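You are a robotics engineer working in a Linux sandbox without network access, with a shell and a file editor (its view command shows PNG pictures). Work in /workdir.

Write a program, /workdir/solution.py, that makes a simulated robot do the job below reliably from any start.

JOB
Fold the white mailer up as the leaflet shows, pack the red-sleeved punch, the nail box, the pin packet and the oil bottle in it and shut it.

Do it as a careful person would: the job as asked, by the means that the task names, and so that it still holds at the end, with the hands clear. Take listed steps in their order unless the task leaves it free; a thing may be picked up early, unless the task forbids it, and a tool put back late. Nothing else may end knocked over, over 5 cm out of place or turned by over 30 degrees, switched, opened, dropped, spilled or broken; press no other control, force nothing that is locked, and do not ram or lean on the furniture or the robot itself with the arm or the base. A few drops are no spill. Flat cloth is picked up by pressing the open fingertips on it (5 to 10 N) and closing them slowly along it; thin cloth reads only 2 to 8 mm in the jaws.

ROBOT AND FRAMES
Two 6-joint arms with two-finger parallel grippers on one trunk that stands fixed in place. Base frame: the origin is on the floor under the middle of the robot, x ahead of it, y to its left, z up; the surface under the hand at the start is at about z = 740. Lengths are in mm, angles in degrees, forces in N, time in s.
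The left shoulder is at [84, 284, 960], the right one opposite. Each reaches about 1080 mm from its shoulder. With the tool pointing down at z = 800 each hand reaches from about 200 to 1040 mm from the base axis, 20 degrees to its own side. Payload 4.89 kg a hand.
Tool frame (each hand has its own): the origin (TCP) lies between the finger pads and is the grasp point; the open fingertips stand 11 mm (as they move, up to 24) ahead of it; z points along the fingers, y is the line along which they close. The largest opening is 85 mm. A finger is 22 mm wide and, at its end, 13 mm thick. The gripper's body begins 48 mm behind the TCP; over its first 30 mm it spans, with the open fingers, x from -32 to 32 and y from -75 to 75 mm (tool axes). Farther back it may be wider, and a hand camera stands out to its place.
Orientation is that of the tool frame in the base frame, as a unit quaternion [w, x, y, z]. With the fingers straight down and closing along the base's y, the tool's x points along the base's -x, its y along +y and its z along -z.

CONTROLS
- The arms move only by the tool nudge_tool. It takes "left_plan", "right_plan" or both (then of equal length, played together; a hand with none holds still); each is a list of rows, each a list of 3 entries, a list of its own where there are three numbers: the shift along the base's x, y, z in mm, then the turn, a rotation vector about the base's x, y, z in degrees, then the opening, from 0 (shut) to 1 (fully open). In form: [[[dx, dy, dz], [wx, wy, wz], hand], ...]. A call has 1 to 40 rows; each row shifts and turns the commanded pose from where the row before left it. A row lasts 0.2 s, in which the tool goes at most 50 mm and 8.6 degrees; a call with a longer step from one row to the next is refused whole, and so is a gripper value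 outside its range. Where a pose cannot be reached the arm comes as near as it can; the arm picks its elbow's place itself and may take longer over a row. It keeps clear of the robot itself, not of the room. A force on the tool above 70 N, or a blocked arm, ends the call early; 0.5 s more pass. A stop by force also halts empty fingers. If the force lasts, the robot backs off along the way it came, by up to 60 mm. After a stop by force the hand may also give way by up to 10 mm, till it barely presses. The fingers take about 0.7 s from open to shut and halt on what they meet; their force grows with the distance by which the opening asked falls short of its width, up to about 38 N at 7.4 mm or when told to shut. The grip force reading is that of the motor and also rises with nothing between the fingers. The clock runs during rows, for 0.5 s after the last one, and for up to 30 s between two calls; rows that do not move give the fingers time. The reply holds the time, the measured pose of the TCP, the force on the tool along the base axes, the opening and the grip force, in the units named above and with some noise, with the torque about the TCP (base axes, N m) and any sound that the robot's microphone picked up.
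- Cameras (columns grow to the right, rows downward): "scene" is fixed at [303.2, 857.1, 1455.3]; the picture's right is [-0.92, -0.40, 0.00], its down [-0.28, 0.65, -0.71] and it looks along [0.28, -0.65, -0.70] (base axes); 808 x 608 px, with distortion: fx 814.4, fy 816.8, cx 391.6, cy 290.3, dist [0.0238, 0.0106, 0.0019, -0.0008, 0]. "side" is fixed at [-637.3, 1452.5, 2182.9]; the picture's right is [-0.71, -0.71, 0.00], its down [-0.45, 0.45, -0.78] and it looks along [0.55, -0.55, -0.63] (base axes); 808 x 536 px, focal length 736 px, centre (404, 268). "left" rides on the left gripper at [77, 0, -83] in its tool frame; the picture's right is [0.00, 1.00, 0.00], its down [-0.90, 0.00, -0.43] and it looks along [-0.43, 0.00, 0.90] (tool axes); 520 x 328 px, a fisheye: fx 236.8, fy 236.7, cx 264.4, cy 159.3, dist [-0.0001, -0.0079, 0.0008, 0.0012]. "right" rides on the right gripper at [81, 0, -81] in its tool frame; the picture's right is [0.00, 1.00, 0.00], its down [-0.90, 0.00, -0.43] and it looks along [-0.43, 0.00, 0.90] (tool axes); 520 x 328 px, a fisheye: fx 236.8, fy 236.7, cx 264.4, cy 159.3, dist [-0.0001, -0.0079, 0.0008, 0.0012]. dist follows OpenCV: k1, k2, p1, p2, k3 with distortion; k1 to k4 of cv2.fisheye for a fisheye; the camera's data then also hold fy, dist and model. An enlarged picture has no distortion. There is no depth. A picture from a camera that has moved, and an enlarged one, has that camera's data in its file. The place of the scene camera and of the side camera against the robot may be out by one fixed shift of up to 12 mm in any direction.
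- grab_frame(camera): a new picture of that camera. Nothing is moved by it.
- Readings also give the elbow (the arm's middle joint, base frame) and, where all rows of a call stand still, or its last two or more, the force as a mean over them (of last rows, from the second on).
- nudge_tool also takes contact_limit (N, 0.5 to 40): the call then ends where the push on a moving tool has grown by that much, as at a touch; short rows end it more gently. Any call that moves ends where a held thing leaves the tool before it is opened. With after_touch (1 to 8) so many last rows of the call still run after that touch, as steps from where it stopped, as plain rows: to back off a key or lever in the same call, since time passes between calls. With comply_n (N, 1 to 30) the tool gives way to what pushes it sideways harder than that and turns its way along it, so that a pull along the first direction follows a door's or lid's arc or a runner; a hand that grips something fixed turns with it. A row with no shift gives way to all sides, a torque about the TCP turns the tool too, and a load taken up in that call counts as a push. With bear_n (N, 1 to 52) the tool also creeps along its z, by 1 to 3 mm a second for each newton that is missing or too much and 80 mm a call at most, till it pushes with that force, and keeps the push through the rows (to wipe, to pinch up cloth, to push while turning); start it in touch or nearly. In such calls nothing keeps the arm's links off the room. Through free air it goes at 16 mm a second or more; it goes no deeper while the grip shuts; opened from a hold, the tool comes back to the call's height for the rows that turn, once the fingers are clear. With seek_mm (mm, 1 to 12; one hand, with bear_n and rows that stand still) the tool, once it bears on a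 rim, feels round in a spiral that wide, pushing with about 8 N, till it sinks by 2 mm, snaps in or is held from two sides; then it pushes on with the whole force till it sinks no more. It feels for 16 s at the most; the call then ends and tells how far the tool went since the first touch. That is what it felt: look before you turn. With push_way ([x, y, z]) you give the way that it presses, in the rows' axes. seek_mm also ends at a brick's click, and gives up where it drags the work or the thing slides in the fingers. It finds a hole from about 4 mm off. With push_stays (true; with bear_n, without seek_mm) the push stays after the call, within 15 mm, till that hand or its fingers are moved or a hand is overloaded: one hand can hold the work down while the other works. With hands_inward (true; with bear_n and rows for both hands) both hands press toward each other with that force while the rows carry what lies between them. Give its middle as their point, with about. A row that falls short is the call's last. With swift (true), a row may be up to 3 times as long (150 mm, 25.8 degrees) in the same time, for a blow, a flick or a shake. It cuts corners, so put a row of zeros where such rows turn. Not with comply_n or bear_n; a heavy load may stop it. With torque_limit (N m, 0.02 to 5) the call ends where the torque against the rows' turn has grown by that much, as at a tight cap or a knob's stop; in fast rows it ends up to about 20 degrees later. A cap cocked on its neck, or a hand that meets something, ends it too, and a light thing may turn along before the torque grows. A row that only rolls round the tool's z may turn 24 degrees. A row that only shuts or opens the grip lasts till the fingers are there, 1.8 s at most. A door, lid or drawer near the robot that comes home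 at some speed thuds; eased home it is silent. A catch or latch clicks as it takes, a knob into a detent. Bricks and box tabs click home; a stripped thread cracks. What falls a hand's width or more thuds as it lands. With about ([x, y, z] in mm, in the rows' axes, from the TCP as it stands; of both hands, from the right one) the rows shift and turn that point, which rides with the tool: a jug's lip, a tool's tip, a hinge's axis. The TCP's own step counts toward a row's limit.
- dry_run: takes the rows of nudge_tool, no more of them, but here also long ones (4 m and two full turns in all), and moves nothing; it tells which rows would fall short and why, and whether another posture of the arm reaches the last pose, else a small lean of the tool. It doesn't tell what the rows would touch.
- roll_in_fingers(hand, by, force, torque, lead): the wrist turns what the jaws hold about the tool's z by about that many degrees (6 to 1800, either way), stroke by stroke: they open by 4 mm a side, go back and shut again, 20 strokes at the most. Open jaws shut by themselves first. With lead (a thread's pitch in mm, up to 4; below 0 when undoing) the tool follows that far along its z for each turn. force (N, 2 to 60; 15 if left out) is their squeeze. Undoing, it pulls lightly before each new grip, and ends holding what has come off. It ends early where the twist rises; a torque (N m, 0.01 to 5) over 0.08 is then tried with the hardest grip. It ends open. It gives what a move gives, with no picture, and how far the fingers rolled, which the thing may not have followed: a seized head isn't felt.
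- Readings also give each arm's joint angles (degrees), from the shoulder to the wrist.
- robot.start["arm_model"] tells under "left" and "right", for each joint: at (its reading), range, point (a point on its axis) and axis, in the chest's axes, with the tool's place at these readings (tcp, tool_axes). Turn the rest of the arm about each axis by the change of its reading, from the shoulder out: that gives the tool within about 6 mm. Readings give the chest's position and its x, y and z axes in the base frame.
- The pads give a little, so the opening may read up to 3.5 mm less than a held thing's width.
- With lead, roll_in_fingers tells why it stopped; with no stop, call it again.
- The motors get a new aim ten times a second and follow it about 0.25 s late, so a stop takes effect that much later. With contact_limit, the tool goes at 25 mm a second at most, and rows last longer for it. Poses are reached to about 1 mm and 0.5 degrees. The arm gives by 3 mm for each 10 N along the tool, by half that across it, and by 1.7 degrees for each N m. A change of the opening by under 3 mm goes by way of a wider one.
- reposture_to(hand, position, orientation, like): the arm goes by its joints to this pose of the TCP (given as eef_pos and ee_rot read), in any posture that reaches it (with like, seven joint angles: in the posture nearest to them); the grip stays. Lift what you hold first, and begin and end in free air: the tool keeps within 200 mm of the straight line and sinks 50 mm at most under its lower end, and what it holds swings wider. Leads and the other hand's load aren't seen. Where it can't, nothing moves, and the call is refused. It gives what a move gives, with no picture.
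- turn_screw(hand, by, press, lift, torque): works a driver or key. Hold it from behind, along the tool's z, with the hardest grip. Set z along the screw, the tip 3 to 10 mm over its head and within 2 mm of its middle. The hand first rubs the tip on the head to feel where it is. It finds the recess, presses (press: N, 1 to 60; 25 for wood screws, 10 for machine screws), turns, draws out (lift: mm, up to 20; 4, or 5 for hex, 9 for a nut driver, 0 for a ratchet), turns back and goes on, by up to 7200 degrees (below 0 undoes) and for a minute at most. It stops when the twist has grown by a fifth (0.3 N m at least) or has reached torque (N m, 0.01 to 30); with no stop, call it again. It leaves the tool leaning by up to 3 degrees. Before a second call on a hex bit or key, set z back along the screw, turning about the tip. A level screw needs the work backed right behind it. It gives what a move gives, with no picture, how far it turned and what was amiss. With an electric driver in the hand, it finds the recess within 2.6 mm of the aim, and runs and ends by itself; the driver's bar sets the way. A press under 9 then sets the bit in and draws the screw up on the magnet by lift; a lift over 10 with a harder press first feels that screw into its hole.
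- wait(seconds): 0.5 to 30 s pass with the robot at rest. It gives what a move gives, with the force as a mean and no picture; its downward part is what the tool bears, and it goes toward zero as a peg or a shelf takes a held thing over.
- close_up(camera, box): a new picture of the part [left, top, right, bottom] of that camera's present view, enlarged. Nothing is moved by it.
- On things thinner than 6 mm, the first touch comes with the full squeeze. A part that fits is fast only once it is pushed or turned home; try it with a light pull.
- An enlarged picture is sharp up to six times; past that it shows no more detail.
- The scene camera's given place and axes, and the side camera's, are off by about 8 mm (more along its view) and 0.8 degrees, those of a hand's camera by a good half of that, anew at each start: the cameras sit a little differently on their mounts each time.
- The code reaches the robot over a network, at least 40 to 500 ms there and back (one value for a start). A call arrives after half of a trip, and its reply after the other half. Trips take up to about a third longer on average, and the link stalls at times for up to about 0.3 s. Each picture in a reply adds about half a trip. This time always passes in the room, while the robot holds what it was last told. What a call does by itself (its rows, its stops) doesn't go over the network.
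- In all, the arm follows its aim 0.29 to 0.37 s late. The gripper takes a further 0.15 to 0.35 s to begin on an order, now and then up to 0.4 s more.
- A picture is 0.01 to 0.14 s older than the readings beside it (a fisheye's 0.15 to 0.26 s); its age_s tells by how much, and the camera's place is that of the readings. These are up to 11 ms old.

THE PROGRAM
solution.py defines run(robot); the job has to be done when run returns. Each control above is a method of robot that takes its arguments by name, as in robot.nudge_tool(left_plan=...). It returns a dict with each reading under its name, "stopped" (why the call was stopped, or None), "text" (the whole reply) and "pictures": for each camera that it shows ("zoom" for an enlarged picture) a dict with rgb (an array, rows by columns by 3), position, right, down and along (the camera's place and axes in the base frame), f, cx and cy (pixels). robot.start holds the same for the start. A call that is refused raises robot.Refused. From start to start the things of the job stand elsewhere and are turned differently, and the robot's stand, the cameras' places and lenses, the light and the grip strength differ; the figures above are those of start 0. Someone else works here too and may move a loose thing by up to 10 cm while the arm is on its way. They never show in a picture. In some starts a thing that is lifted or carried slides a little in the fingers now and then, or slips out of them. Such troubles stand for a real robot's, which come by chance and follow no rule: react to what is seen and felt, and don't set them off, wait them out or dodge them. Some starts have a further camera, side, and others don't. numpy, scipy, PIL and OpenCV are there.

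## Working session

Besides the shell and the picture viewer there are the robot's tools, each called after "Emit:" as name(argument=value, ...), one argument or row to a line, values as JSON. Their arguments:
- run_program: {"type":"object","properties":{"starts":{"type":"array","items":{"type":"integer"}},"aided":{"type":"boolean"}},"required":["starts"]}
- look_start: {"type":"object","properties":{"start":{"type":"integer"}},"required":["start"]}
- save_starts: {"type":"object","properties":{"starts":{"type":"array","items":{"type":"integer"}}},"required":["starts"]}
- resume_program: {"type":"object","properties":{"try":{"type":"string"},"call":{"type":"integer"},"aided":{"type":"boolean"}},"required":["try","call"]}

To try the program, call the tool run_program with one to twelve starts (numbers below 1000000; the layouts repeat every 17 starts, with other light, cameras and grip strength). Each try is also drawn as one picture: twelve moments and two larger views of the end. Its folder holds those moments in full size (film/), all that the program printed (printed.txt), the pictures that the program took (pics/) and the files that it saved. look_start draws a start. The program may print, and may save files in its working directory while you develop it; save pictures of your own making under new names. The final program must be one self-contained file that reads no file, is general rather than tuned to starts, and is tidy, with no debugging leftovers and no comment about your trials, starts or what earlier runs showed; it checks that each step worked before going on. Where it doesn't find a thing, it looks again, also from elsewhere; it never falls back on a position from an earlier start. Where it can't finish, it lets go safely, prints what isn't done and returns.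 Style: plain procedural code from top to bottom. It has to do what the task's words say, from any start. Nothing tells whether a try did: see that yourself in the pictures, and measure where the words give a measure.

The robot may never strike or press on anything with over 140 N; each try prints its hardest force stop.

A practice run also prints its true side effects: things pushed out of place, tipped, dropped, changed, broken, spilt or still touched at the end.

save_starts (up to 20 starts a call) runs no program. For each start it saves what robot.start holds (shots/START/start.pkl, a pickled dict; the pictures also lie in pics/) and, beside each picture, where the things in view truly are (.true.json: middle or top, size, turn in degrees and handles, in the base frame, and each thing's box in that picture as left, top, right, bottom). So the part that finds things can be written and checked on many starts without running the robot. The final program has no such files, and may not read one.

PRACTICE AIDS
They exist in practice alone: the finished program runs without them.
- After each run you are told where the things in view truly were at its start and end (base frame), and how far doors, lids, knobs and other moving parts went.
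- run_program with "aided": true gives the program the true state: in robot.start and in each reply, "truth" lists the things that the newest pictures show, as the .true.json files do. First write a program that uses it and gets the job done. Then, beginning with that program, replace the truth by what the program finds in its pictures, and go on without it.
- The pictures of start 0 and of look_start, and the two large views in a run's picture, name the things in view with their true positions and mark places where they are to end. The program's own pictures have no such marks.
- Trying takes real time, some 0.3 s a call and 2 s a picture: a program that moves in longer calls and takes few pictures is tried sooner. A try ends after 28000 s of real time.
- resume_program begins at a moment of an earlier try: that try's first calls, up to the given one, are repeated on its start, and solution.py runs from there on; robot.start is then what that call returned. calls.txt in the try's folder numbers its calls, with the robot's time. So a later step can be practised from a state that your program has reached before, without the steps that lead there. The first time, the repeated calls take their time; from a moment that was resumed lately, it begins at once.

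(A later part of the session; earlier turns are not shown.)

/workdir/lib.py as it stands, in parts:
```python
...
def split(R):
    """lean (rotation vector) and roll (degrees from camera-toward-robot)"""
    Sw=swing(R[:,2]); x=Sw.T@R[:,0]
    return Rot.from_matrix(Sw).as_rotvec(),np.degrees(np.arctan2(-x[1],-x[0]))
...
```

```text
truly, parts that move: white mailer right back ear turns from 90 (shut) to 0 (open) degrees: -0 at the start, -0 to -0 on the way, -0 at the end; white mailer right lid wing turns from 90 (shut) to 0 (open) degrees: -0 at the start, -0 to -0 on the way, -0 at the end; white mailer right wall top turns from 90 (shut) to 0 (open) degrees: -0.1 at the start, -0.1 to -0.1 on the way, -0.1 at the end; white mailer right outer wall turns from 90 (shut) to 0 (open) degrees: -0 at the start, -0 to -0 on the way, -0 at the end; white mailer right inner wall turns from 90 (shut) to 0 (open) degrees: -0 at the start, -0 to -0 on the way, -0 at the end; white mailer back wall turns from 90 (shut) to 0 (open) degrees: -1.7 at the start, -1.7 to -1.7 on the way, -1.7 at the end; white mailer lid turns from 90 (shut) to 0 (open) degrees: -0.9 at the start, -0.9 to -0.9 on the way, -0.9 at the end; white mailer right front ear turns from 90 (shut) to 0 (open) degrees: 0.1 at the start, 0.1 to 0.1 on the way, 0.1 at the end
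push_leaflet_off: the right hand lost its hold
shift_thing: the left hand met something in its way
The mailer is folded, packed and shut.

start 67: the program ran to its end; ended at 850 s after 275 calls; force stops 0; side effects: none; picture: runs/091_start67/film.png
truly, at the start (base frame, mm): white mailer middle [506.0, -86.0, 741.0], turned -67.0 degrees; red-sleeved punch middle [573.0, -408.0, 762.0], turned -114.0 degrees; white mailer inside top [509.0, -84.0, 743.0], turned -67.0 degrees; nail box middle [398.0, 194.0, 751.0], turned -166.0 degrees; pin packet middle [508.0, 255.0, 749.0], turned 179.0 degrees; oil bottle middle [634.0, 204.0, 749.0], turned -35.0 degrees; white mailer right wall top middle [572.0, -245.0, 741.0], turned to 0.0 degrees (shut 90.0, open 0.0); white mailer right inner wall middle [585.0, -276.0, 741.0], turned to 0.0 degrees (shut 90.0, open 0.0); white mailer right outer wall middle [559.0, -214.0, 741.0], turned to 0.0 degrees (shut 90.0, open 0.0); white mailer right back ear middle [637.0, -173.0, 741.0], turned to 0.0 degrees (shut 90.0, open 0.0); white mailer right front ear middle [474.0, -241.0, 741.0], turned to -0.0 degrees (shut 90.0, open 0.0); punch rest middle [574.0, -408.0, 745.0], turned -114.0 degrees; white mailer right lid wing middle [716.0, -128.0, 741.0], turned to 0.0 degrees (shut 90.0, open 0.0); leaflet middle [839.0, 350.0, 873.0], turned -90.0 degrees; white mailer back wall middle [588.0, -51.0, 741.0], turned to -0.0 degrees (shut 90.0, open 0.0); white mailer front wall middle [423.0, -120.0, 741.0], turned to 0.0 degrees (shut 90.0, open 0.0)
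truly, at the end (base frame, mm): white mailer middle [596.0, 11.0, 741.0], turned -89.0 degrees; red-sleeved punch middle [560.0, 1.0, 759.0], turned -90.0 degrees; white mailer inside top [600.0, 11.0, 743.0], turned -89.0 degrees; nail box middle [611.0, 78.0, 754.0], turned 0.0 degrees; pin packet middle [619.0, 19.0, 752.0], turned -180.0 degrees; oil bottle middle [615.0, -30.0, 752.0], turned -3.0 degrees; white mailer left wall top middle [595.0, 117.0, 802.0], turned to 93.6 degrees (shut 90.0, open 0.0); white mailer right wall top middle [597.0, -94.0, 802.0], turned to 93.6 degrees (shut 90.0, open 0.0); white mailer left front ear middle [560.0, 116.0, 773.0], turned to 89.5 degrees (shut 90.0, open 0.0); white mailer left lid wing middle [596.0, 109.0, 778.0], turned to 89.0 degrees (shut 90.0, open 0.0); white mailer left outer wall middle [595.0, 120.0, 772.0], turned to 89.6 degrees (shut 90.0, open 0.0); white mailer right front ear middle [562.0, -94.0, 773.0], turned to 89.5 degrees (shut 90.0, open 0.0); white mailer left inner wall middle [595.0, 113.0, 772.0], turned to 85.8 degrees (shut 90.0, open 0.0); white mailer right lid wing middle [598.0, -86.0, 778.0], turned to 89.0 degrees (shut 90.0, open 0.0); white mailer right outer wall middle [597.0, -97.0, 772.0], turned to 89.6 degrees (shut 90.0, open 0.0); white mailer right inner wall middle [597.0, -90.0, 772.0], turned to 85.7 degrees (shut 90.0, open 0.0)
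truly, parts that move: white mailer right wall top turns from 90 (shut) to 0 (open) degrees: 0 at the start, 0 to 0 on the way, -0 at the end; white mailer right inner wall turns from 90 (shut) to 0 (open) degrees: 0 at the start, 0 to 0 on the way, -0 at the end; white mailer right outer wall turns from 90 (shut) to 0 (open) degrees: 0 at the start, 0 to 0 on the way, 0 at the end; white mailer right back ear turns from 90 (shut) to 0 (open) degrees: 0 at the start, 0 to 0 on the way, 0 at the end; white mailer right front ear turns from 90 (shut) to 0 (open) degrees: -0 at the start, -0 to -0 on the way, 0 at the end; white mailer right lid wing turns from 90 (shut) to 0 (open) degrees: 0 at the start, 0 to 0 on the way, 0 at the end; white mailer back wall turns from 90 (shut) to 0 (open) degrees: -0 at the start, -0 to -0 on the way, 0 at the end; white mailer front wall turns from 90 (shut) to 0 (open) degrees: 0 at the start, 0 to 0 on the way, 0 at the end
The mailer is folded, packed and shut.

start 68: the program ran to its end; ended at 898 s after 305 calls; force stops 0; side effects: none; picture: runs/091_start68/film.png
truly, at the start (base frame, mm): white mailer middle [538.0, 71.0, 741.0], turned -113.0 degrees; red-sleeved punch middle [611.0, -285.0, 762.0], turned 160.0 degrees; white mailer inside top [542.0, 69.0, 743.0], turned -113.0 degrees; nail box middle [792.0, 189.0, 751.0], turned 33.0 degrees; pin packet middle [483.0, 318.0, 749.0], turned -45.0 degrees; oil bottle middle [539.0, 434.0, 749.0], turned -44.0 degrees; white mailer left inner wall middle [618.0, 261.0, 741.0], turned to 0.0 degrees (shut 90.0, open 0.0); white mailer right back ear middle [568.0, -84.0, 741.0], turned to 0.0 degrees (shut 90.0, open 0.0); white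 mailer right lid wing middle [656.0, -109.0, 741.0], turned to 0.0 degrees (shut 90.0, open 0.0); white mailer left wall top middle [605.0, 230.0, 741.0], turned to 0.0 degrees (shut 90.0, open 0.0); leaflet middle [796.0, 475.0, 873.0], turned -84.0 degrees; white mailer left outer wall middle [592.0, 199.0, 741.0], turned to -0.0 degrees (shut 90.0, open 0.0); white mailer left front ear middle [508.0, 226.0, 741.0], turned to -0.0 degrees (shut 90.0, open 0.0); white mailer back wall middle [621.0, 36.0, 741.0], turned to -0.0 degrees (shut 90.0, open 0.0); white mailer lid middle [702.0, 2.0, 741.0], turned to -0.0 degrees (shut 90.0, open 0.0); white mailer right outer wall middle [484.0, -57.0, 741.0], turned to -0.0 degrees (shut 90.0, open 0.0)
truly, at the end (base frame, mm): white mailer middle [593.0, 30.0, 741.0], turned -90.0 degrees; red-sleeved punch middle [554.0, 24.0, 759.0], turned -90.0 degrees; white mailer inside top [597.0, 30.0, 743.0], turned -90.0 degrees; nail box middle [608.0, 93.0, 754.0], turned -1.0 degrees; pin packet middle [615.0, 46.0, 752.0], turned -4.0 degrees; oil bottle middle [602.0, -11.0, 752.0], turned 0.0 degrees; white mailer left wall top middle [594.0, 135.0, 803.0], turned to 85.7 degrees (shut 90.0, open 0.0); white mailer right wall top middle [592.0, -75.0, 803.0], turned to 87.2 degrees (shut 90.0, open 0.0); white mailer left front ear middle [559.0, 136.0, 773.0], turned to 89.5 degrees (shut 90.0, open 0.0); white mailer left lid wing middle [594.0, 128.0, 778.0], turned to 89.0 degrees (shut 90.0, open 0.0); white mailer left outer wall middle [594.0, 139.0, 772.0], turned to 89.6 degrees (shut 90.0, open 0.0); white mailer left inner wall middle [594.0, 132.0, 773.0], turned to 93.6 degrees (shut 90.0, open 0.0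); white mailer right front ear middle [557.0, -75.0, 773.0], turned to 89.5 degrees (shut 90.0, open 0.0); white mailer right lid wing middle [593.0, -67.0, 778.0], turned to 89.0 degrees (shut 90.0, open 0.0); white mailer right outer wall middle [592.0, -78.0, 772.0], turned to 89.5 degrees (shut 90.0, open 0.0); white mailer right inner wall middle [592.0, -71.0, 773.0], turned to 92.1 degrees (shut 90.0, open 0.0)
truly, parts that move: white mailer left inner wall turns from 90 (shut) to 0 (open) degrees: 0 at the start, 0 to 0 on the way, 0 at the end; white mailer right back ear turns from 90 (shut) to 0 (open) degrees: 0 at the start, 0 to 0 on the way, 0 at the end; white mailer right lid wing turns from 90 (shut) to 0 (open) degrees: 0 at the start, 0 to 0 on the way, 0 at the end; white mailer left wall top turns from 90 (shut) to 0 (open) degrees: 0 at the start, 0 to 0 on the way, 0 at the end; white mailer left outer wall turns from 90 (shut) to 0 (open) degrees: -0 at the start, -0 to -0 on the way, -0 at the end; white mailer left front ear turns from 90 (shut) to 0 (open) degrees: -0 at the start, -0 to -0 on the way, -0 at the end; white mailer back wall turns from 90 (shut) to 0 (open) degrees: -0 at the start, -0 to -0 on the way, -0 at the end; white mailer lid turns from 90 (shut) to 0 (open) degrees: -0 at the start, -0 to -0 on the way, -0 at the end
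shift_thing: the left hand met something in its way
fetch: the left hand lost its hold
The mailer is folded, packed and shut.

start 69: the program ran to its end; ended at 1069 s after 345 calls; force stops 0; side effects: none; picture: runs/091_start69/film.png
truly, at the start (base frame, mm): white mailer middle [602.0, 94.0, 746.0], turned -121.0 degrees; red-sleeved punch middle [618.0, -274.0, 762.0], turned -29.0 degrees; white mailer inside top [606.0, 92.0, 748.0], turned -121.0 degrees; nail box middle [431.0, 204.0, 751.0], turned 145.0 degrees; pin packet middle [575.0, 490.0, 749.0], turned -137.0 degrees; oil bottle middle [489.0, 351.0, 749.0], turned 92.0 degrees; white mailer right back ear middle [611.0, -64.0, 750.0], turned to -0.0 degrees (shut 90.0, open 0.0); white mailer right outer wall middle [531.0, -26.0, 746.0], turned to -0.6 degrees (shut 90.0, open 0.0); white mailer right wall top middle [514.0, -55.0, 746.0], turned to 0.1 degrees (shut 90.0, open 0.0); white mailer back wall middle [679.0, 48.0, 750.0], turned to -2.8 degrees (shut 90.0, open 0.0); white mailer right lid wing middle [694.0, -100.0, 749.0], turned to -0.0 degrees (shut 90.0, open 0.0); white mailer right inner wall middle [497.0, -83.0, 745.0], turned to 0.2 degrees (shut 90.0, open 0.0); white mailer lid middle [755.0, 3.0, 749.0], turned to -1.8 degrees (shut 90.0, open 0.0); white mailer right front ear middle [460.0, 26.0, 742.0], turned to 0.5 degrees (shut 90.0, open 0.0); white mailer front wall middle [526.0, 139.0, 742.0], turned to 2.6 degrees (shut 90.0, open 0.0); white mailer tuck flap middle [827.0, -40.0, 748.0], turned to -0.0 degrees (shut 90.0, open 0.0)
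truly, at the end (base frame, mm): white mailer middle [593.0, 40.0, 741.0], turned -94.0 degrees; red-sleeved punch middle [554.0, 45.0, 758.0], turned 86.0 degrees; white mailer inside top [597.0, 39.0, 743.0], turned -94.0 degrees; nail box middle [611.0, 105.0, 754.0], turned 175.0 degrees; pin packet middle [614.0, 55.0, 752.0], turned 176.0 degrees; oil bottle middle [602.0, 1.0, 752.0], turned 176.0 degrees; white mailer right wall top middle [585.0, -65.0, 803.0], turned to 90.3 degrees (shut 90.0, open 0.0); white mailer left wall top middle [600.0, 145.0, 803.0], turned to 86.6 degrees (shut 90.0, open 0.0); white mailer left front ear middle [565.0, 147.0, 773.0], turned to 89.5 degrees (shut 90.0, open 0.0); white mailer right lid wing middle [586.0, -57.0, 778.0], turned to 89.0 degrees (shut 90.0, open 0.0); white mailer left lid wing middle [600.0, 137.0, 778.0], turned to 89.0 degrees (shut 90.0, open 0.0); white mailer right front ear middle [550.0, -63.0, 773.0], turned to 89.5 degrees (shut 90.0, open 0.0); white mailer right outer wall middle [585.0, -69.0, 772.0], turned to 89.5 degrees (shut 90.0, open 0.0); white mailer left outer wall middle [601.0, 148.0, 772.0], turned to 89.5 degrees (shut 90.0, open 0.0); white mailer right inner wall middle [586.0, -61.0, 772.0], turned to 89.0 degrees (shut 90.0, open 0.0); white mailer left inner wall middle [600.0, 141.0, 773.0], turned to 92.7 degrees (shut 90.0, open 0.0)
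truly, parts that move: white mailer right back ear turns from 90 (shut) to 0 (open) degrees: -0 at the start, -0 to -0 on the way, -0 at the end; white mailer right outer wall turns from 90 (shut) to 0 (open) degrees: -0.6 at the start, -0.6 to -0.6 on the way, -0.6 at the end; white mailer right wall top turns from 90 (shut) to 0 (open) degrees: 0.1 at the start, 0.1 to 0.1 on the way, 0.1 at the end; white mailer back wall turns from 90 (shut) to 0 (open) degrees: -2.8 at the start, -2.8 to -2.8 on the way, -2.8 at the end; white mailer right lid wing turns from 90 (shut) to 0 (open) degrees: -0 at the start, -0 to -0 on the way, -0 at the end; white mailer right inner wall turns from 90 (shut) to 0 (open) degrees: 0.2 at the start, 0.2 to 0.2 on the way, 0.2 at the end; white mailer lid turns from 90 (shut) to 0 (open) degrees: -1.8 at the start, -1.8 to -1.8 on the way, -1.8 at the end; white mailer right front ear turns from 90 (shut) to 0 (open) degrees: 0.5 at the start, 0.5 to 0.5 on the way, 0.5 at the end
shift_thing: the left hand met something in its way
fetch: the left hand lost its hold
fetch: the left hand lost its hold
The mailer is folded, packed and shut.

start 70: the program ran to its end; ended at 872 s after 283 calls; force stops 0; side effects: none; picture: runs/091_start70/film.png
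truly, at the start (base frame, mm): white mailer middle [568.0, -81.0, 741.0], turned -38.0 degrees; red-sleeved punch middle [537.0, -304.0, 762.0], turned -52.0 degrees; white mailer inside top [571.0, -77.0, 743.0], turned -38.0 degrees; nail box middle [596.0, 319.0, 751.0], turned 25.0 degrees; pin packet middle [578.0, 204.0, 749.0], turned -97.0 degrees; oil bottle middle [486.0, 246.0, 749.0], turned -30.0 degrees; white mailer right front ear middle [618.0, -231.0, 741.0], turned to -0.0 degrees (shut 90.0, open 0.0); white mailer front wall middle [514.0, -151.0, 741.0], turned to 0.0 degrees (shut 90.0, open 0.0); white mailer right outer wall middle [678.0, -166.0, 741.0], turned to -0.0 degrees (shut 90.0, open 0.0); punch rest middle [538.0, -303.0, 745.0], turned -52.0 degrees; white mailer right wall top middle [705.0, -187.0, 741.0], turned to 0.0 degrees (shut 90.0, open 0.0); white mailer right inner wall middle [731.0, -207.0, 741.0], turned to 0.0 degrees (shut 90.0, open 0.0); white mailer right back ear middle [726.0, -92.0, 741.0], turned to 0.0 degrees (shut 90.0, open 0.0); white mailer back wall middle [624.0, -10.0, 741.0], turned to -0.0 degrees (shut 90.0, open 0.0); white mailer left front ear middle [411.0, -70.0, 741.0], turned to -0.0 degrees (shut 90.0, open 0.0); white mailer left outer wall middle [459.0, 5.0, 741.0], turned to -0.0 degrees (shut 90.0, open 0.0)
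truly, at the end (base frame, mm): white mailer middle [595.0, 26.0, 741.0], turned -91.0 degrees; white mailer inside top [599.0, 26.0, 743.0], turned -91.0 degrees; nail box middle [611.0, 94.0, 754.0], turned -1.0 degrees; pin packet middle [618.0, 41.0, 752.0], turned -6.0 degrees; oil bottle middle [607.0, -15.0, 752.0], turned -1.0 degrees; white mailer left wall top middle [598.0, 131.0, 802.0], turned to 93.6 degrees (shut 90.0, open 0.0); white mailer right wall top middle [593.0, -79.0, 803.0], turned to 84.6 degrees (shut 90.0, open 0.0); white mailer left front ear middle [562.0, 132.0, 773.0], turned to 89.5 degrees (shut 90.0, open 0.0); white mailer left lid wing middle [598.0, 124.0, 778.0], turned to 89.0 degrees (shut 90.0, open 0.0); white mailer left outer wall middle [598.0, 135.0, 772.0], turned to 89.6 degrees (shut 90.0, open 0.0); white mailer right front ear middle [558.0, -78.0, 773.0], turned to 89.5 degrees (shut 90.0, open 0.0); white mailer right lid wing middle [593.0, -71.0, 778.0], turned to 89.0 degrees (shut 90.0, open 0.0); white mailer left inner wall middle [597.0, 128.0, 772.0], turned to 85.7 degrees (shut 90.0, open 0.0); white mailer right outer wall middle [593.0, -82.0, 772.0], turned to 89.6 degrees (shut 90.0, open 0.0); white mailer right inner wall middle [593.0, -75.0, 773.0], turned to 94.8 degrees (shut 90.0, open 0.0); white mailer left back ear middle [630.0, 131.0, 770.0], turned to 89.5 degrees (shut 90.0, open 0.0)
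truly, parts that move: white mailer right front ear turns from 90 (shut) to 0 (open) degrees: -0 at the start, -0 to -0 on the way, -0 at the end; white mailer front wall turns from 90 (shut) to 0 (open) degrees: 0 at the start, 0 to 0 on the way, 0 at the end; white mailer right outer wall turns from 90 (shut) to 0 (open) degrees: -0 at the start, -0 to -0 on the way, 0 at the end; white mailer right wall top turns from 90 (shut) to 0 (open) degrees: 0 at the start, 0 to 0 on the way, 0 at the end; white mailer right inner wall turns from 90 (shut) to 0 (open) degrees: 0 at the start, 0 to 0 on the way, 0 at the end; white mailer right back ear turns from 90 (shut) to 0 (open) degrees: 0 at the start, 0 to 0 on the way, 0 at the end; white mailer back wall turns from 90 (shut) to 0 (open) degrees: -0 at the start, -0 to -0 on the way, 0 at the end; white mailer left front ear turns from 90 (shut) to 0 (open) degrees: -0 at the start, -0 to -0 on the way, 0 at the end
The mailer is folded, packed and shut.

start 71: the program ran to its end; ended at 879 s after 277 calls; force stops 0; side effects: none; picture: runs/091_start71/film.png
truly, at the start (base frame, mm): white mailer middle [609.0, -106.0, 741.0], turned 57.0 degrees; red-sleeved punch middle [500.0, -408.0, 762.0], turned 121.0 degrees; white mailer inside top [606.0, -104.0, 743.0], turned 57.0 degrees; nail box middle [612.0, 369.0, 751.0], turned -141.0 degrees; pin packet middle [507.0, 263.0, 749.0], turned -53.0 degrees; oil bottle middle [622.0, 265.0, 749.0], turned -92.0 degrees; white mailer left outer wall middle [534.0, -223.0, 741.0], turned to -0.0 degrees (shut 90.0, open 0.0); white mailer left back ear middle [464.0, -168.0, 741.0], turned to 0.0 degrees (shut 90.0, open 0.0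); white mailer back wall middle [534.0, -57.0, 741.0], turned to -0.0 degrees (shut 90.0, open 0.0); white mailer left wall top middle [516.0, -251.0, 741.0], turned to 0.0 degrees (shut 90.0, open 0.0); white mailer left inner wall middle [498.0, -279.0, 741.0], turned to 0.0 degrees (shut 90.0, open 0.0); white mailer left front ear middle [612.0, -264.0, 741.0], turned to -0.0 degrees (shut 90.0, open 0.0); white mailer front wall middle [684.0, -154.0, 741.0], turned to 0.0 degrees (shut 90.0, open 0.0); white mailer left lid wing middle [395.0, -110.0, 741.0], turned to 0.0 degrees (shut 90.0, open 0.0); white mailer lid middle [460.0, -10.0, 741.0], turned to -0.0 degrees (shut 90.0, open 0.0); white mailer right back ear middle [606.0, 52.0, 741.0], turned to 0.0 degrees (shut 90.0, open 0.0)
truly, at the end (base frame, mm): white mailer middle [589.0, 32.0, 741.0], turned -93.0 degrees; red-sleeved punch middle [552.0, 30.0, 759.0], turned -92.0 degrees; white mailer inside top [593.0, 31.0, 743.0], turned -93.0 degrees; nail box middle [608.0, 97.0, 754.0], turned 177.0 degrees; pin packet middle [611.0, 46.0, 752.0], turned -3.0 degrees; oil bottle middle [600.0, -9.0, 752.0], turned 177.0 degrees; white mailer left wall top middle [595.0, 137.0, 802.0], turned to 93.7 degrees (shut 90.0, open 0.0); white mailer right wall top middle [584.0, -73.0, 802.0], turned to 93.6 degrees (shut 90.0, open 0.0); white mailer left front ear middle [560.0, 138.0, 773.0], turned to 89.5 degrees (shut 90.0, open 0.0); white mailer left lid wing middle [595.0, 129.0, 778.0], turned to 89.0 degrees (shut 90.0, open 0.0); white mailer right front ear middle [549.0, -72.0, 773.0], turned to 89.5 degrees (shut 90.0, open 0.0); white mailer right lid wing middle [585.0, -66.0,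 778.0], turned to 89.0 degrees (shut 90.0, open 0.0); white mailer left outer wall middle [595.0, 140.0, 772.0], turned to 89.6 degrees (shut 90.0, open 0.0); white mailer right outer wall middle [584.0, -77.0, 772.0], turned to 89.6 degrees (shut 90.0, open 0.0); white mailer left inner wall middle [595.0, 133.0, 772.0], turned to 85.7 degrees (shut 90.0, open 0.0); white mailer right inner wall middle [584.0, -70.0, 772.0], turned to 85.7 degrees (shut 90.0, open 0.0)
truly, parts that move: white mailer left outer wall turns from 90 (shut) to 0 (open) degrees: -0 at the start, -0 to -0 on the way, -0 at the end; white mailer left back ear turns from 90 (shut) to 0 (open) degrees: 0 at the start, 0 to 0 on the way, 0 at the end; white mailer back wall turns from 90 (shut) to 0 (open) degrees: -0 at the start, -0 to -0 on the way, 0 at the end; white mailer left wall top turns from 90 (shut) to 0 (open) degrees: 0 at the start, 0 to 0 on the way, 0 at the end; white mailer left inner wall turns from 90 (shut) to 0 (open) degrees: 0 at the start, 0 to 0 on the way, 0 at the end; white mailer left front ear turns from 90 (shut) to 0 (open) degrees: -0 at the start, -0 to -0 on the way, -0 at the end; white mailer front wall turns from 90 (shut) to 0 (open) degrees: 0 at the start, 0 to 0 on the way, 0 at the end; white mailer left lid wing turns from 90 (shut) to 0 (open) degrees: 0 at the start, 0 to 0 on the way, 0 at the end
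fetch: the left hand met something in its way
The mailer is folded, packed and shut.

start 72: the program ran to its end; ended at 766 s after 263 calls; force stops 0; side effects: none; picture: runs/091_start72/film.png
truly, at the start (base frame, mm): white mailer middle [575.0, -139.0, 741.0], turned -86.0 degrees; red-sleeved punch middle [576.0, -459.0, 762.0], turned -48.0 degrees; white mailer inside top [579.0, -139.0, 743.0], turned -86.0 degrees; nail box middle [560.0, 330.0, 751.0], turned -100.0 degrees; pin packet middle [723.0, 122.0, 749.0], turned 125.0 degrees; oil bottle middle [718.0, 273.0, 749.0], turned 101.0 degrees; white mailer front wall middle [486.0, -146.0, 741.0], turned to 0.0 degrees (shut 90.0, open 0.0); white mailer right front ear middle [497.0, -277.0, 741.0], turned to -0.0 degrees (shut 90.0, open 0.0); white mailer right outer wall middle [586.0, -278.0, 741.0], turned to -0.0 degrees (shut 90.0, open 0.0); white mailer right wall top middle [589.0, -312.0, 741.0], turned to 0.0 degrees (shut 90.0, open 0.0); white mailer left inner wall middle [559.0, 66.0, 741.0], turned to 0.0 degrees (shut 90.0, open 0.0); white mailer back wall middle [665.0, -132.0, 741.0], turned to -0.0 degrees (shut 90.0, open 0.0); white mailer right inner wall middle [591.0, -345.0, 741.0], turned to 0.0 degrees (shut 90.0, open 0.0); white mailer right back ear middle [673.0, -263.0, 741.0], turned to 0.0 degrees (shut 90.0, open 0.0); leaflet middle [887.0, 364.0, 873.0], turned -89.0 degrees; white mailer left front ear middle [477.0, -16.0, 741.0], turned to -0.0 degrees (shut 90.0, open 0.0)
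truly, at the end (base frame, mm): white mailer middle [579.0, 19.0, 741.0], turned -92.0 degrees; red-sleeved punch middle [544.0, 20.0, 759.0], turned 87.0 degrees; white mailer inside top [583.0, 19.0, 743.0], turned -92.0 degrees; nail box middle [600.0, 84.0, 754.0], turned 177.0 degrees; oil bottle middle [595.0, -23.0, 752.0], turned 177.0 degrees; white mailer left wall top middle [584.0, 124.0, 803.0], turned to 87.1 degrees (shut 90.0, open 0.0); white mailer right wall top middle [575.0, -86.0, 802.0], turned to 90.7 degrees (shut 90.0, open 0.0); white mailer left front ear middle [548.0, 125.0, 773.0], turned to 89.5 degrees (shut 90.0, open 0.0); white mailer left lid wing middle [583.0, 116.0, 778.0], turned to 89.0 degrees (shut 90.0, open 0.0); white mailer right front ear middle [540.0, -85.0, 773.0], turned to 89.5 degrees (shut 90.0, open 0.0); white mailer right lid wing middle [575.0, -78.0, 778.0], turned to 89.0 degrees (shut 90.0, open 0.0); white mailer left outer wall middle [584.0, 127.0, 772.0], turned to 89.5 degrees (shut 90.0, open 0.0); white mailer right outer wall middle [575.0, -90.0, 772.0], turned to 89.5 degrees (shut 90.0, open 0.0); white mailer left inner wall middle [583.0, 120.0, 773.0], turned to 92.2 degrees (shut 90.0, open 0.0); white mailer right inner wall middle [575.0, -82.0, 772.0], turned to 88.6 degrees (shut 90.0, open 0.0); white mailer right back ear middle [607.0, -87.0, 770.0], turned to 89.5 degrees (shut 90.0, open 0.0)
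truly, parts that move: white mailer front wall turns from 90 (shut) to 0 (open) degrees: 0 at the start, 0 to 0 on the way, 0 at the end; white mailer right front ear turns from 90 (shut) to 0 (open) degrees: -0 at the start, -0 to -0 on the way, 0 at the end; white mailer right outer wall turns from 90 (shut) to 0 (open) degrees: -0 at the start, -0 to -0 on the way, 0 at the end; white mailer right wall top turns from 90 (shut) to 0 (open) degrees: 0 at the start, 0 to 0 on the way, 0 at the end; white mailer left inner wall turns from 90 (shut) to 0 (open) degrees: 0 at the start, 0 to 0 on the way, 0 at the end; white mailer back wall turns from 90 (shut) to 0 (open) degrees: -0 at the start, -0 to -0 on the way, -0 at the end; white mailer right inner wall turns from 90 (shut) to 0 (open) degrees: 0 at the start, 0 to 0 on the way, 0 at the end; white mailer right back ear turns from 90 (shut) to 0 (open) degrees: 0 at the start, 0 to 0 on the way, 0 at the end
The mailer is folded, packed and shut.

start 73: the program ran to its end; ended at 834 s after 287 calls; force stops 0; side effects: none; picture: runs/091_start73/film.png
truly, at the start (base frame, mm): white mailer middle [765.0, -58.0, 741.0], turned 18.0 degrees; red-sleeved punch middle [647.0, -373.0, 762.0], turned -21.0 degrees; white mailer inside top [764.0, -54.0, 743.0], turned 18.0 degrees; nail box middle [509.0, 237.0, 751.0], turned 95.0 degrees; pin packet middle [745.0, 347.0, 749.0], turned -129.0 degrees; oil bottle middle [661.0, 384.0, 749.0], turned 90.0 degrees; white mailer tuck flap middle [682.0, 190.0, 741.0], turned to -0.0 degrees (shut 90.0, open 0.0); white mailer left inner wall middle [569.0, -123.0, 741.0], turned to 0.0 degrees (shut 90.0, open 0.0); white mailer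 left wall top middle [601.0, -113.0, 741.0], turned to 0.0 degrees (shut 90.0, open 0.0); white mailer left outer wall middle [633.0, -102.0, 741.0], turned to -0.0 degrees (shut 90.0, open 0.0); white mailer left front ear middle [668.0, -183.0, 741.0], turned to -0.0 degrees (shut 90.0, open 0.0); white mailer lid middle [709.0, 110.0, 741.0], turned to -0.0 degrees (shut 90.0, open 0.0); white mailer left lid wing middle [595.0, 73.0, 741.0], turned to 0.0 degrees (shut 90.0, open 0.0); white mailer left back ear middle [613.0, -16.0, 741.0], turned to 0.0 degrees (shut 90.0, open 0.0); white mailer right lid wing middle [822.0, 149.0, 741.0], turned to 0.0 degrees (shut 90.0, open 0.0); punch rest middle [648.0, -372.0, 745.0], turned -21.0 degrees
truly, at the end (base frame, mm): white mailer middle [595.0, 26.0, 741.0], turned -91.0 degrees; red-sleeved punch middle [555.0, 30.0, 758.0], turned 89.0 degrees; white mailer inside top [599.0, 26.0, 743.0], turned -91.0 degrees; nail box middle [611.0, 92.0, 754.0], turned 179.0 degrees; pin packet middle [618.0, 40.0, 752.0], turned -5.0 degrees; oil bottle middle [606.0, -16.0, 752.0], turned 0.0 degrees; white mailer left wall top middle [596.0, 131.0, 803.0], turned to 89.4 degrees (shut 90.0, open 0.0); white mailer right wall top middle [593.0, -80.0, 803.0], turned to 87.5 degrees (shut 90.0, open 0.0); white mailer left front ear middle [561.0, 131.0, 773.0], turned to 89.5 degrees (shut 90.0, open 0.0); white mailer left lid wing middle [597.0, 123.0, 778.0], turned to 89.0 degrees (shut 90.0, open 0.0); white mailer left outer wall middle [596.0, 134.0, 772.0], turned to 89.5 degrees (shut 90.0, open 0.0); white mailer right front ear middle [558.0, -79.0, 773.0], turned to 89.5 degrees (shut 90.0, open 0.0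); white mailer right lid wing middle [593.0, -72.0, 778.0], turned to 89.0 degrees (shut 90.0, open 0.0); white mailer left inner wall middle [596.0, 127.0, 773.0], turned to 89.9 degrees (shut 90.0, open 0.0); white mailer right outer wall middle [593.0, -83.0, 772.0], turned to 89.5 degrees (shut 90.0, open 0.0); white mailer right inner wall middle [593.0, -76.0, 773.0], turned to 91.8 degrees (shut 90.0, open 0.0)
truly, parts that move: white mailer tuck flap turns from 90 (shut) to 0 (open) degrees: -0 at the start, -0 to -0 on the way, -0 at the end; white mailer left inner wall turns from 90 (shut) to 0 (open) degrees: 0 at the start, 0 to 0 on the way, 0 at the end; white mailer left wall top turns from 90 (shut) to 0 (open) degrees: 0 at the start, 0 to 0 on the way, 0 at the end; white mailer left outer wall turns from 90 (shut) to 0 (open) degrees: -0 at the start, -0 to -0 on the way, -0 at the end; white mailer left front ear turns from 90 (shut) to 0 (open) degrees: -0 at the start, -0 to -0 on the way, -0 at the end; white mailer lid turns from 90 (shut) to 0 (open) degrees: -0 at the start, -0 to -0 on the way, -0 at the end; white mailer left lid wing turns from 90 (shut) to 0 (open) degrees: 0 at the start, 0 to 0 on the way, 0 at the end; white mailer left back ear turns from 90 (shut) to 0 (open) degrees: 0 at the start, 0 to 0 on the way, 0 at the end
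start_walls: the left hand lost its hold
fetch: the left hand missed the pin packet
The mailer is folded, packed and shut.

start 74: the program ran to its end; ended at 922 s after 288 calls; force stops 0; side effects: none; picture: runs/091_start74/film.png
truly, at the start (base frame, mm): white mailer middle [721.0, 20.0, 741.0], turned 53.0 degrees; red-sleeved punch middle [632.0, -284.0, 762.0], turned -137.0 degrees; white mailer inside top [718.0, 23.0, 743.0], turned 53.0 degrees; nail box middle [631.0, 357.0, 751.0], turned -156.0 degrees; pin packet middle [772.0, 376.0, 749.0], turned 119.0 degrees; oil bottle middle [528.0, 281.0, 749.0], turned -168.0 degrees; white mailer left inner wall middle [598.0, -145.0, 741.0], turned to 0.0 degrees (shut 90.0, open 0.0); white mailer left wall top middle [618.0, -118.0, 741.0], turned to 0.0 degrees (shut 90.0, open 0.0); white mailer left outer wall middle [638.0, -91.0, 741.0], turned to -0.0 degrees (shut 90.0, open 0.0); white mailer left back ear middle [572.0, -32.0, 741.0], turned to 0.0 degrees (shut 90.0, open 0.0); white mailer tuck flap middle [512.0, 177.0, 741.0], turned to -0.0 degrees (shut 90.0, open 0.0); white mailer right lid wing middle [650.0, 223.0, 741.0], turned to 0.0 degrees (shut 90.0, open 0.0); punch rest middle [633.0, -285.0, 745.0], turned -137.0 degrees; white mailer left front ear middle [713.0, -138.0, 741.0], turned to -0.0 degrees (shut 90.0, open 0.0); white mailer lid middle [579.0, 127.0, 741.0], turned to -0.0 degrees (shut 90.0, open 0.0); white mailer left lid wing middle [507.0, 32.0, 741.0], turned to 0.0 degrees (shut 90.0, open 0.0)
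truly, at the end (base frame, mm): white mailer middle [592.0, 28.0, 741.0], turned -92.0 degrees; red-sleeved punch middle [553.0, 24.0, 759.0], turned -92.0 degrees; white mailer inside top [596.0, 28.0, 743.0], turned -92.0 degrees; nail box middle [612.0, 91.0, 754.0], turned 179.0 degrees; pin packet middle [616.0, 43.0, 752.0], turned 178.0 degrees; oil bottle middle [608.0, -14.0, 752.0], turned 178.0 degrees; white mailer right wall top middle [588.0, -77.0, 802.0], turned to 93.8 degrees (shut 90.0, open 0.0); white mailer left wall top middle [595.0, 133.0, 802.0], turned to 93.7 degrees (shut 90.0, open 0.0); white mailer left front ear middle [560.0, 134.0, 773.0], turned to 89.5 degrees (shut 90.0, open 0.0); white mailer right front ear middle [553.0, -76.0, 773.0], turned to 89.5 degrees (shut 90.0, open 0.0); white mailer right lid wing middle [589.0, -69.0, 778.0], turned to 89.0 degrees (shut 90.0, open 0.0); white mailer left lid wing middle [595.0, 126.0, 778.0], turned to 89.0 degrees (shut 90.0, open 0.0); white mailer right outer wall middle [588.0, -80.0, 772.0], turned to 89.6 degrees (shut 90.0, open 0.0); white mailer left outer wall middle [595.0, 137.0, 772.0], turned to 89.6 degrees (shut 90.0, open 0.0); white mailer right inner wall middle [589.0, -73.0, 772.0], turned to 85.5 degrees (shut 90.0, open 0.0); white mailer left inner wall middle [595.0, 130.0, 772.0], turned to 85.7 degrees (shut 90.0, open 0.0)
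truly, parts that move: white mailer left inner wall turns from 90 (shut) to 0 (open) degrees: 0 at the start, 0 to 0 on the way, -0 at the end; white mailer left wall top turns from 90 (shut) to 0 (open) degrees: 0 at the start, 0 to 0 on the way, -0 at the end; white mailer left outer wall turns from 90 (shut) to 0 (open) degrees: -0 at the start, -0 to -0 on the way, 0 at the end; white mailer left back ear turns from 90 (shut) to 0 (open) degrees: 0 at the start, 0 to 0 on the way, 0 at the end; white mailer tuck flap turns from 90 (shut) to 0 (open) degrees: -0 at the start, -0 to -0 on the way, -0 at the end; white mailer right lid wing turns from 90 (shut) to 0 (open) degrees: 0 at the start, 0 to 0 on the way, 0 at the end; white mailer left front ear turns from 90 (shut) to 0 (open) degrees: -0 at the start, -0 to -0 on the way, 0 at the end; white mailer lid turns from 90 (shut) to 0 (open) degrees: -0 at the start, -0 to -0 on the way, -0 at the end
The mailer is folded, packed and shut.

start 75: the program ran to its end; ended at 943 s after 327 calls; force stops 0; side effects: none; picture: runs/091_start75/film.png
truly, at the start (base frame, mm): white mailer middle [716.0, -137.0, 749.0], turned -27.0 degrees; red-sleeved punch middle [681.0, -410.0, 762.0], turned -45.0 degrees; white mailer inside top [717.0, -133.0, 751.0], turned -27.0 degrees; nail box middle [522.0, 158.0, 751.0], turned 0.0 degrees; pin packet middle [633.0, 157.0, 749.0], turned -138.0 degrees; oil bottle middle [448.0, 82.0, 749.0], turned 87.0 degrees; white mailer left lid wing middle [689.0, 76.0, 742.0], turned to 3.6 degrees (shut 90.0, open 0.0); punch rest middle [682.0, -409.0, 745.0], turned -45.0 degrees; white mailer left back ear middle [638.0, 1.0, 742.0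], turned to 3.1 degrees (shut 90.0, open 0.0); leaflet middle [860.0, 358.0, 873.0], turned -89.0 degrees; white mailer tuck flap middle [833.0, 97.0, 749.0], turned to 2.7 degrees (shut 90.0, open 0.0); white mailer front wall middle [675.0, -216.0, 750.0], turned to 0.0 degrees (shut 90.0, open 0.0); white mailer lid middle [796.0, 22.0, 749.0], turned to -0.3 degrees (shut 90.0, open 0.0); white mailer left inner wall middle [532.0, -44.0, 742.0], turned to 0.3 degrees (shut 90.0, open 0.0); white mailer left wall top middle [561.0, -59.0, 742.0], turned to 0.4 degrees (shut 90.0, open 0.0); white mailer right front ear middle [793.0, -274.0, 758.0], turned to -0.0 degrees (shut 90.0, open 0.0)
truly, at the end (base frame, mm): white mailer middle [595.0, 28.0, 741.0], turned -91.0 degrees; red-sleeved punch middle [559.0, 29.0, 759.0], turned 89.0 degrees; white mailer inside top [599.0, 28.0, 743.0], turned -91.0 degrees; nail box middle [612.0, 90.0, 754.0], turned -1.0 degrees; pin packet middle [622.0, 42.0, 752.0], turned 172.0 degrees; oil bottle middle [613.0, -13.0, 752.0], turned 0.0 degrees; white mailer left wall top middle [596.0, 133.0, 803.0], turned to 87.8 degrees (shut 90.0, open 0.0); white mailer right wall top middle [594.0, -77.0, 803.0], turned to 88.7 degrees (shut 90.0, open 0.0); white mailer left front ear middle [561.0, 133.0, 773.0], turned to 89.5 degrees (shut 90.0, open 0.0); white mailer left lid wing middle [596.0, 125.0, 778.0], turned to 89.0 degrees (shut 90.0, open 0.0); white mailer right front ear middle [558.0, -77.0, 773.0], turned to 89.5 degrees (shut 90.0, open 0.0); white mailer right lid wing middle [594.0, -69.0, 778.0], turned to 89.0 degrees (shut 90.0, open 0.0); white mailer left outer wall middle [596.0, 137.0, 772.0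], turned to 89.5 degrees (shut 90.0, open 0.0); white mailer right outer wall middle [594.0, -81.0, 772.0], turned to 89.5 degrees (shut 90.0, open 0.0); white mailer left inner wall middle [596.0, 129.0, 773.0], turned to 91.5 degrees (shut 90.0, open 0.0); white mailer right inner wall middle [594.0, -73.0, 773.0], turned to 90.7 degrees (shut 90.0, open 0.0)
truly, parts that move: white mailer left lid wing turns from 90 (shut) to 0 (open) degrees: 3.6 at the start, 3.6 to 3.6 on the way, 3.6 at the end; white mailer left back ear turns from 90 (shut) to 0 (open) degrees: 3.1 at the start, 3.1 to 3.1 on the way, 3.1 at the end; white mailer tuck flap turns from 90 (shut) to 0 (open) degrees: 2.7 at the start, 2.7 to 2.7 on the way, 2.7 at the end; white mailer front wall turns from 90 (shut) to 0 (open) degrees: 0 at the start, 0 to 0 on the way, 0 at the end; white mailer lid turns from 90 (shut) to 0 (open) degrees: -0.3 at the start, -0.3 to -0.3 on the way, -0.3 at the end; white mailer left inner wall turns from 90 (shut) to 0 (open) degrees: 0.3 at the start, 0.3 to 0.3 on the way, 0.3 at the end; white mailer left wall top turns from 90 (shut) to 0 (open) degrees: 0.4 at the start, 0.4 to 0.4 on the way, 0.4 at the end; white mailer right front ear turns from 90 (shut) to 0 (open) degrees: -0 at the start, -0 to -0 on the way, -0 at the end
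start_walls: the left hand lost its hold
The mailer is folded, packed and shut.
```

```bash
cd /workdir; ls runs/091_start64 runs/091_start64/film; ls runs/091_start64/pics | tail -4; cat > tools/ends.py <<'E'
# last hand-camera pictures + last film frame of each run -> v/s.png
from PIL import Image, ImageDraw; import glob,sys
ds=sorted(glob.glob(f'runs/{sys.argv[1]}*'))
s=Image.new('RGB',(480*4,360*((len(ds)+3)//4)))
for i,d in enumerate(ds):
    im=Image.open(sorted(glob.glob(d+'/film/*.png'))[-1]).convert('RGB'); W,H=im.size
    im=im.resize((480,360),Image.LANCZOS) if len(sys.argv)>2 else im.crop((int(W*.40),int(H*.25),int(W*.78),int(H*.63))).resize((480,360),Image.BICUBIC)
    im=im.point(lambda v:255*(v/255)**0.75); ImageDraw.Draw(im).text((5,5),d[5:],fill='yellow'); s.paste(im,(480*(i%4),360*(i//4)))
s.save('v/s.png')
E
python3 tools/ends.py 091
```

```text
runs/091_start64:
calls.txt
film
film.png
pics
printed.txt
solution.py

runs/091_start64/film:
00_0s.png
01_27s.png
02_70s.png
03_99s.png
04_134s.png
05_194s.png
06_259s.png
07_379s.png
08_468s.png
09_583s.png
10_806s.png
11_864s.png
331_left.json
331_left.png
332_right.json
332_right.png
```

View /workdir/v/s.png

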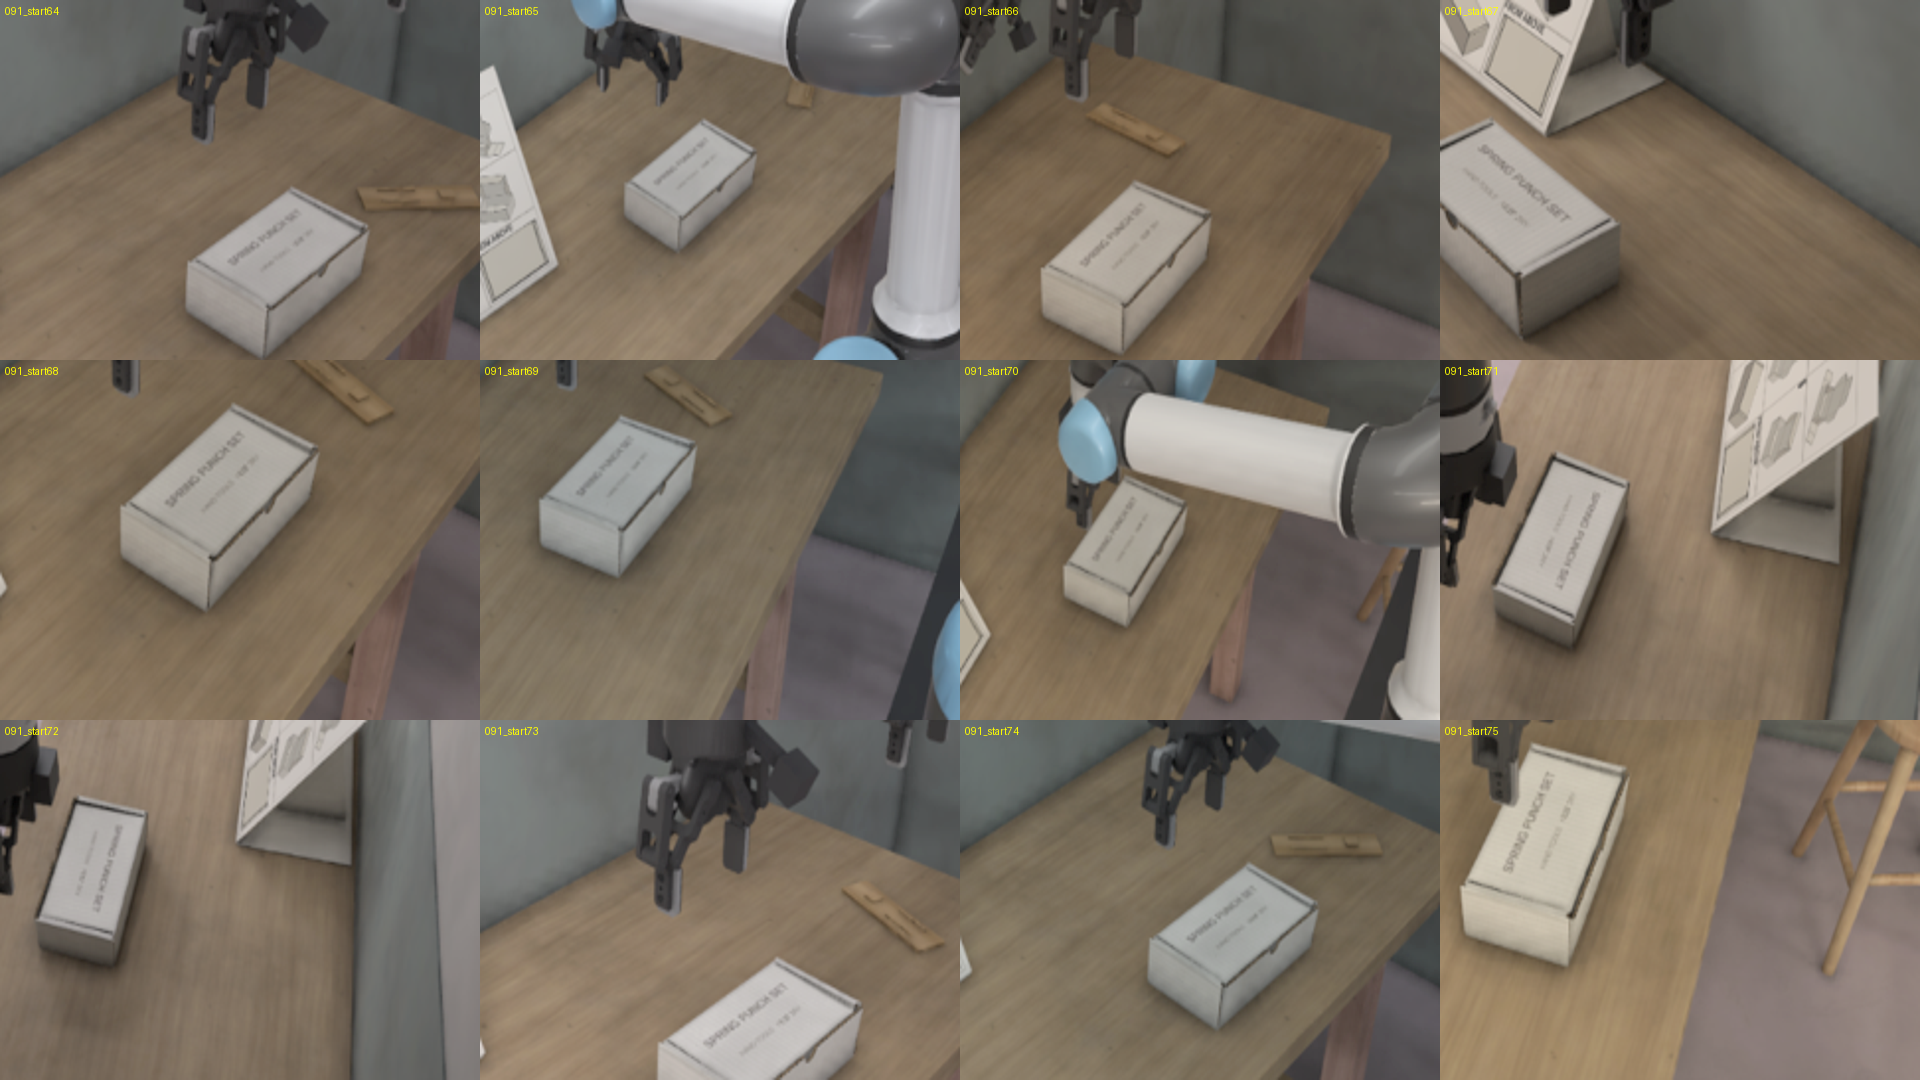

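```bash
cd /workdir; sed -n 150,156p runs/091_start65/calls.txt | cut -c1-300; for d in runs/091*; do echo $d $(grep -o "bear_n[^,]*" $d/calls.txt | grep -E "30|38" | tr '\n' ' '); done; cat > tools/packed.py <<'E'
# the left-hand picture taken after the last thing was packed (third look from the end) -> v/s.png
from PIL import Image, ImageDraw; import glob,sys
ds=sorted(glob.glob(f'runs/{sys.argv[1]}*'))
s=Image.new('RGB',(480*4,300*((len(ds)+3)//4)))
for i,d in enumerate(ds):
    fs=sorted(glob.glob(d+'/pics/*right.png'),key=lambda f:int(f.split('/')[-1].split('_')[0]))
    im=Image.open(fs[-3]).convert('RGB').crop((20,20,260,170)).resize((480,300),Image.BICUBIC)
    ImageDraw.Draw(im).text((5,5),d[5:],fill='yellow'); s.paste(im,(480*(i%4),300*(i//4)))
s.save('v/s.png')
E
python3 tools/packed.py 091
```

```text
150 480.1 s nudge_tool
151 485.0 s nudge_tool
152 485.3 s grab_frame
153 485.7 s grab_frame
154 490.1 s nudge_tool
155 492.3 s nudge_tool
156 496.2 s nudge_tool
runs/091_start64
runs/091_start65
runs/091_start66
runs/091_start67
runs/091_start68
runs/091_start69
runs/091_start70
runs/091_start71
runs/091_start72
runs/091_start73
runs/091_start74
runs/091_start75
```

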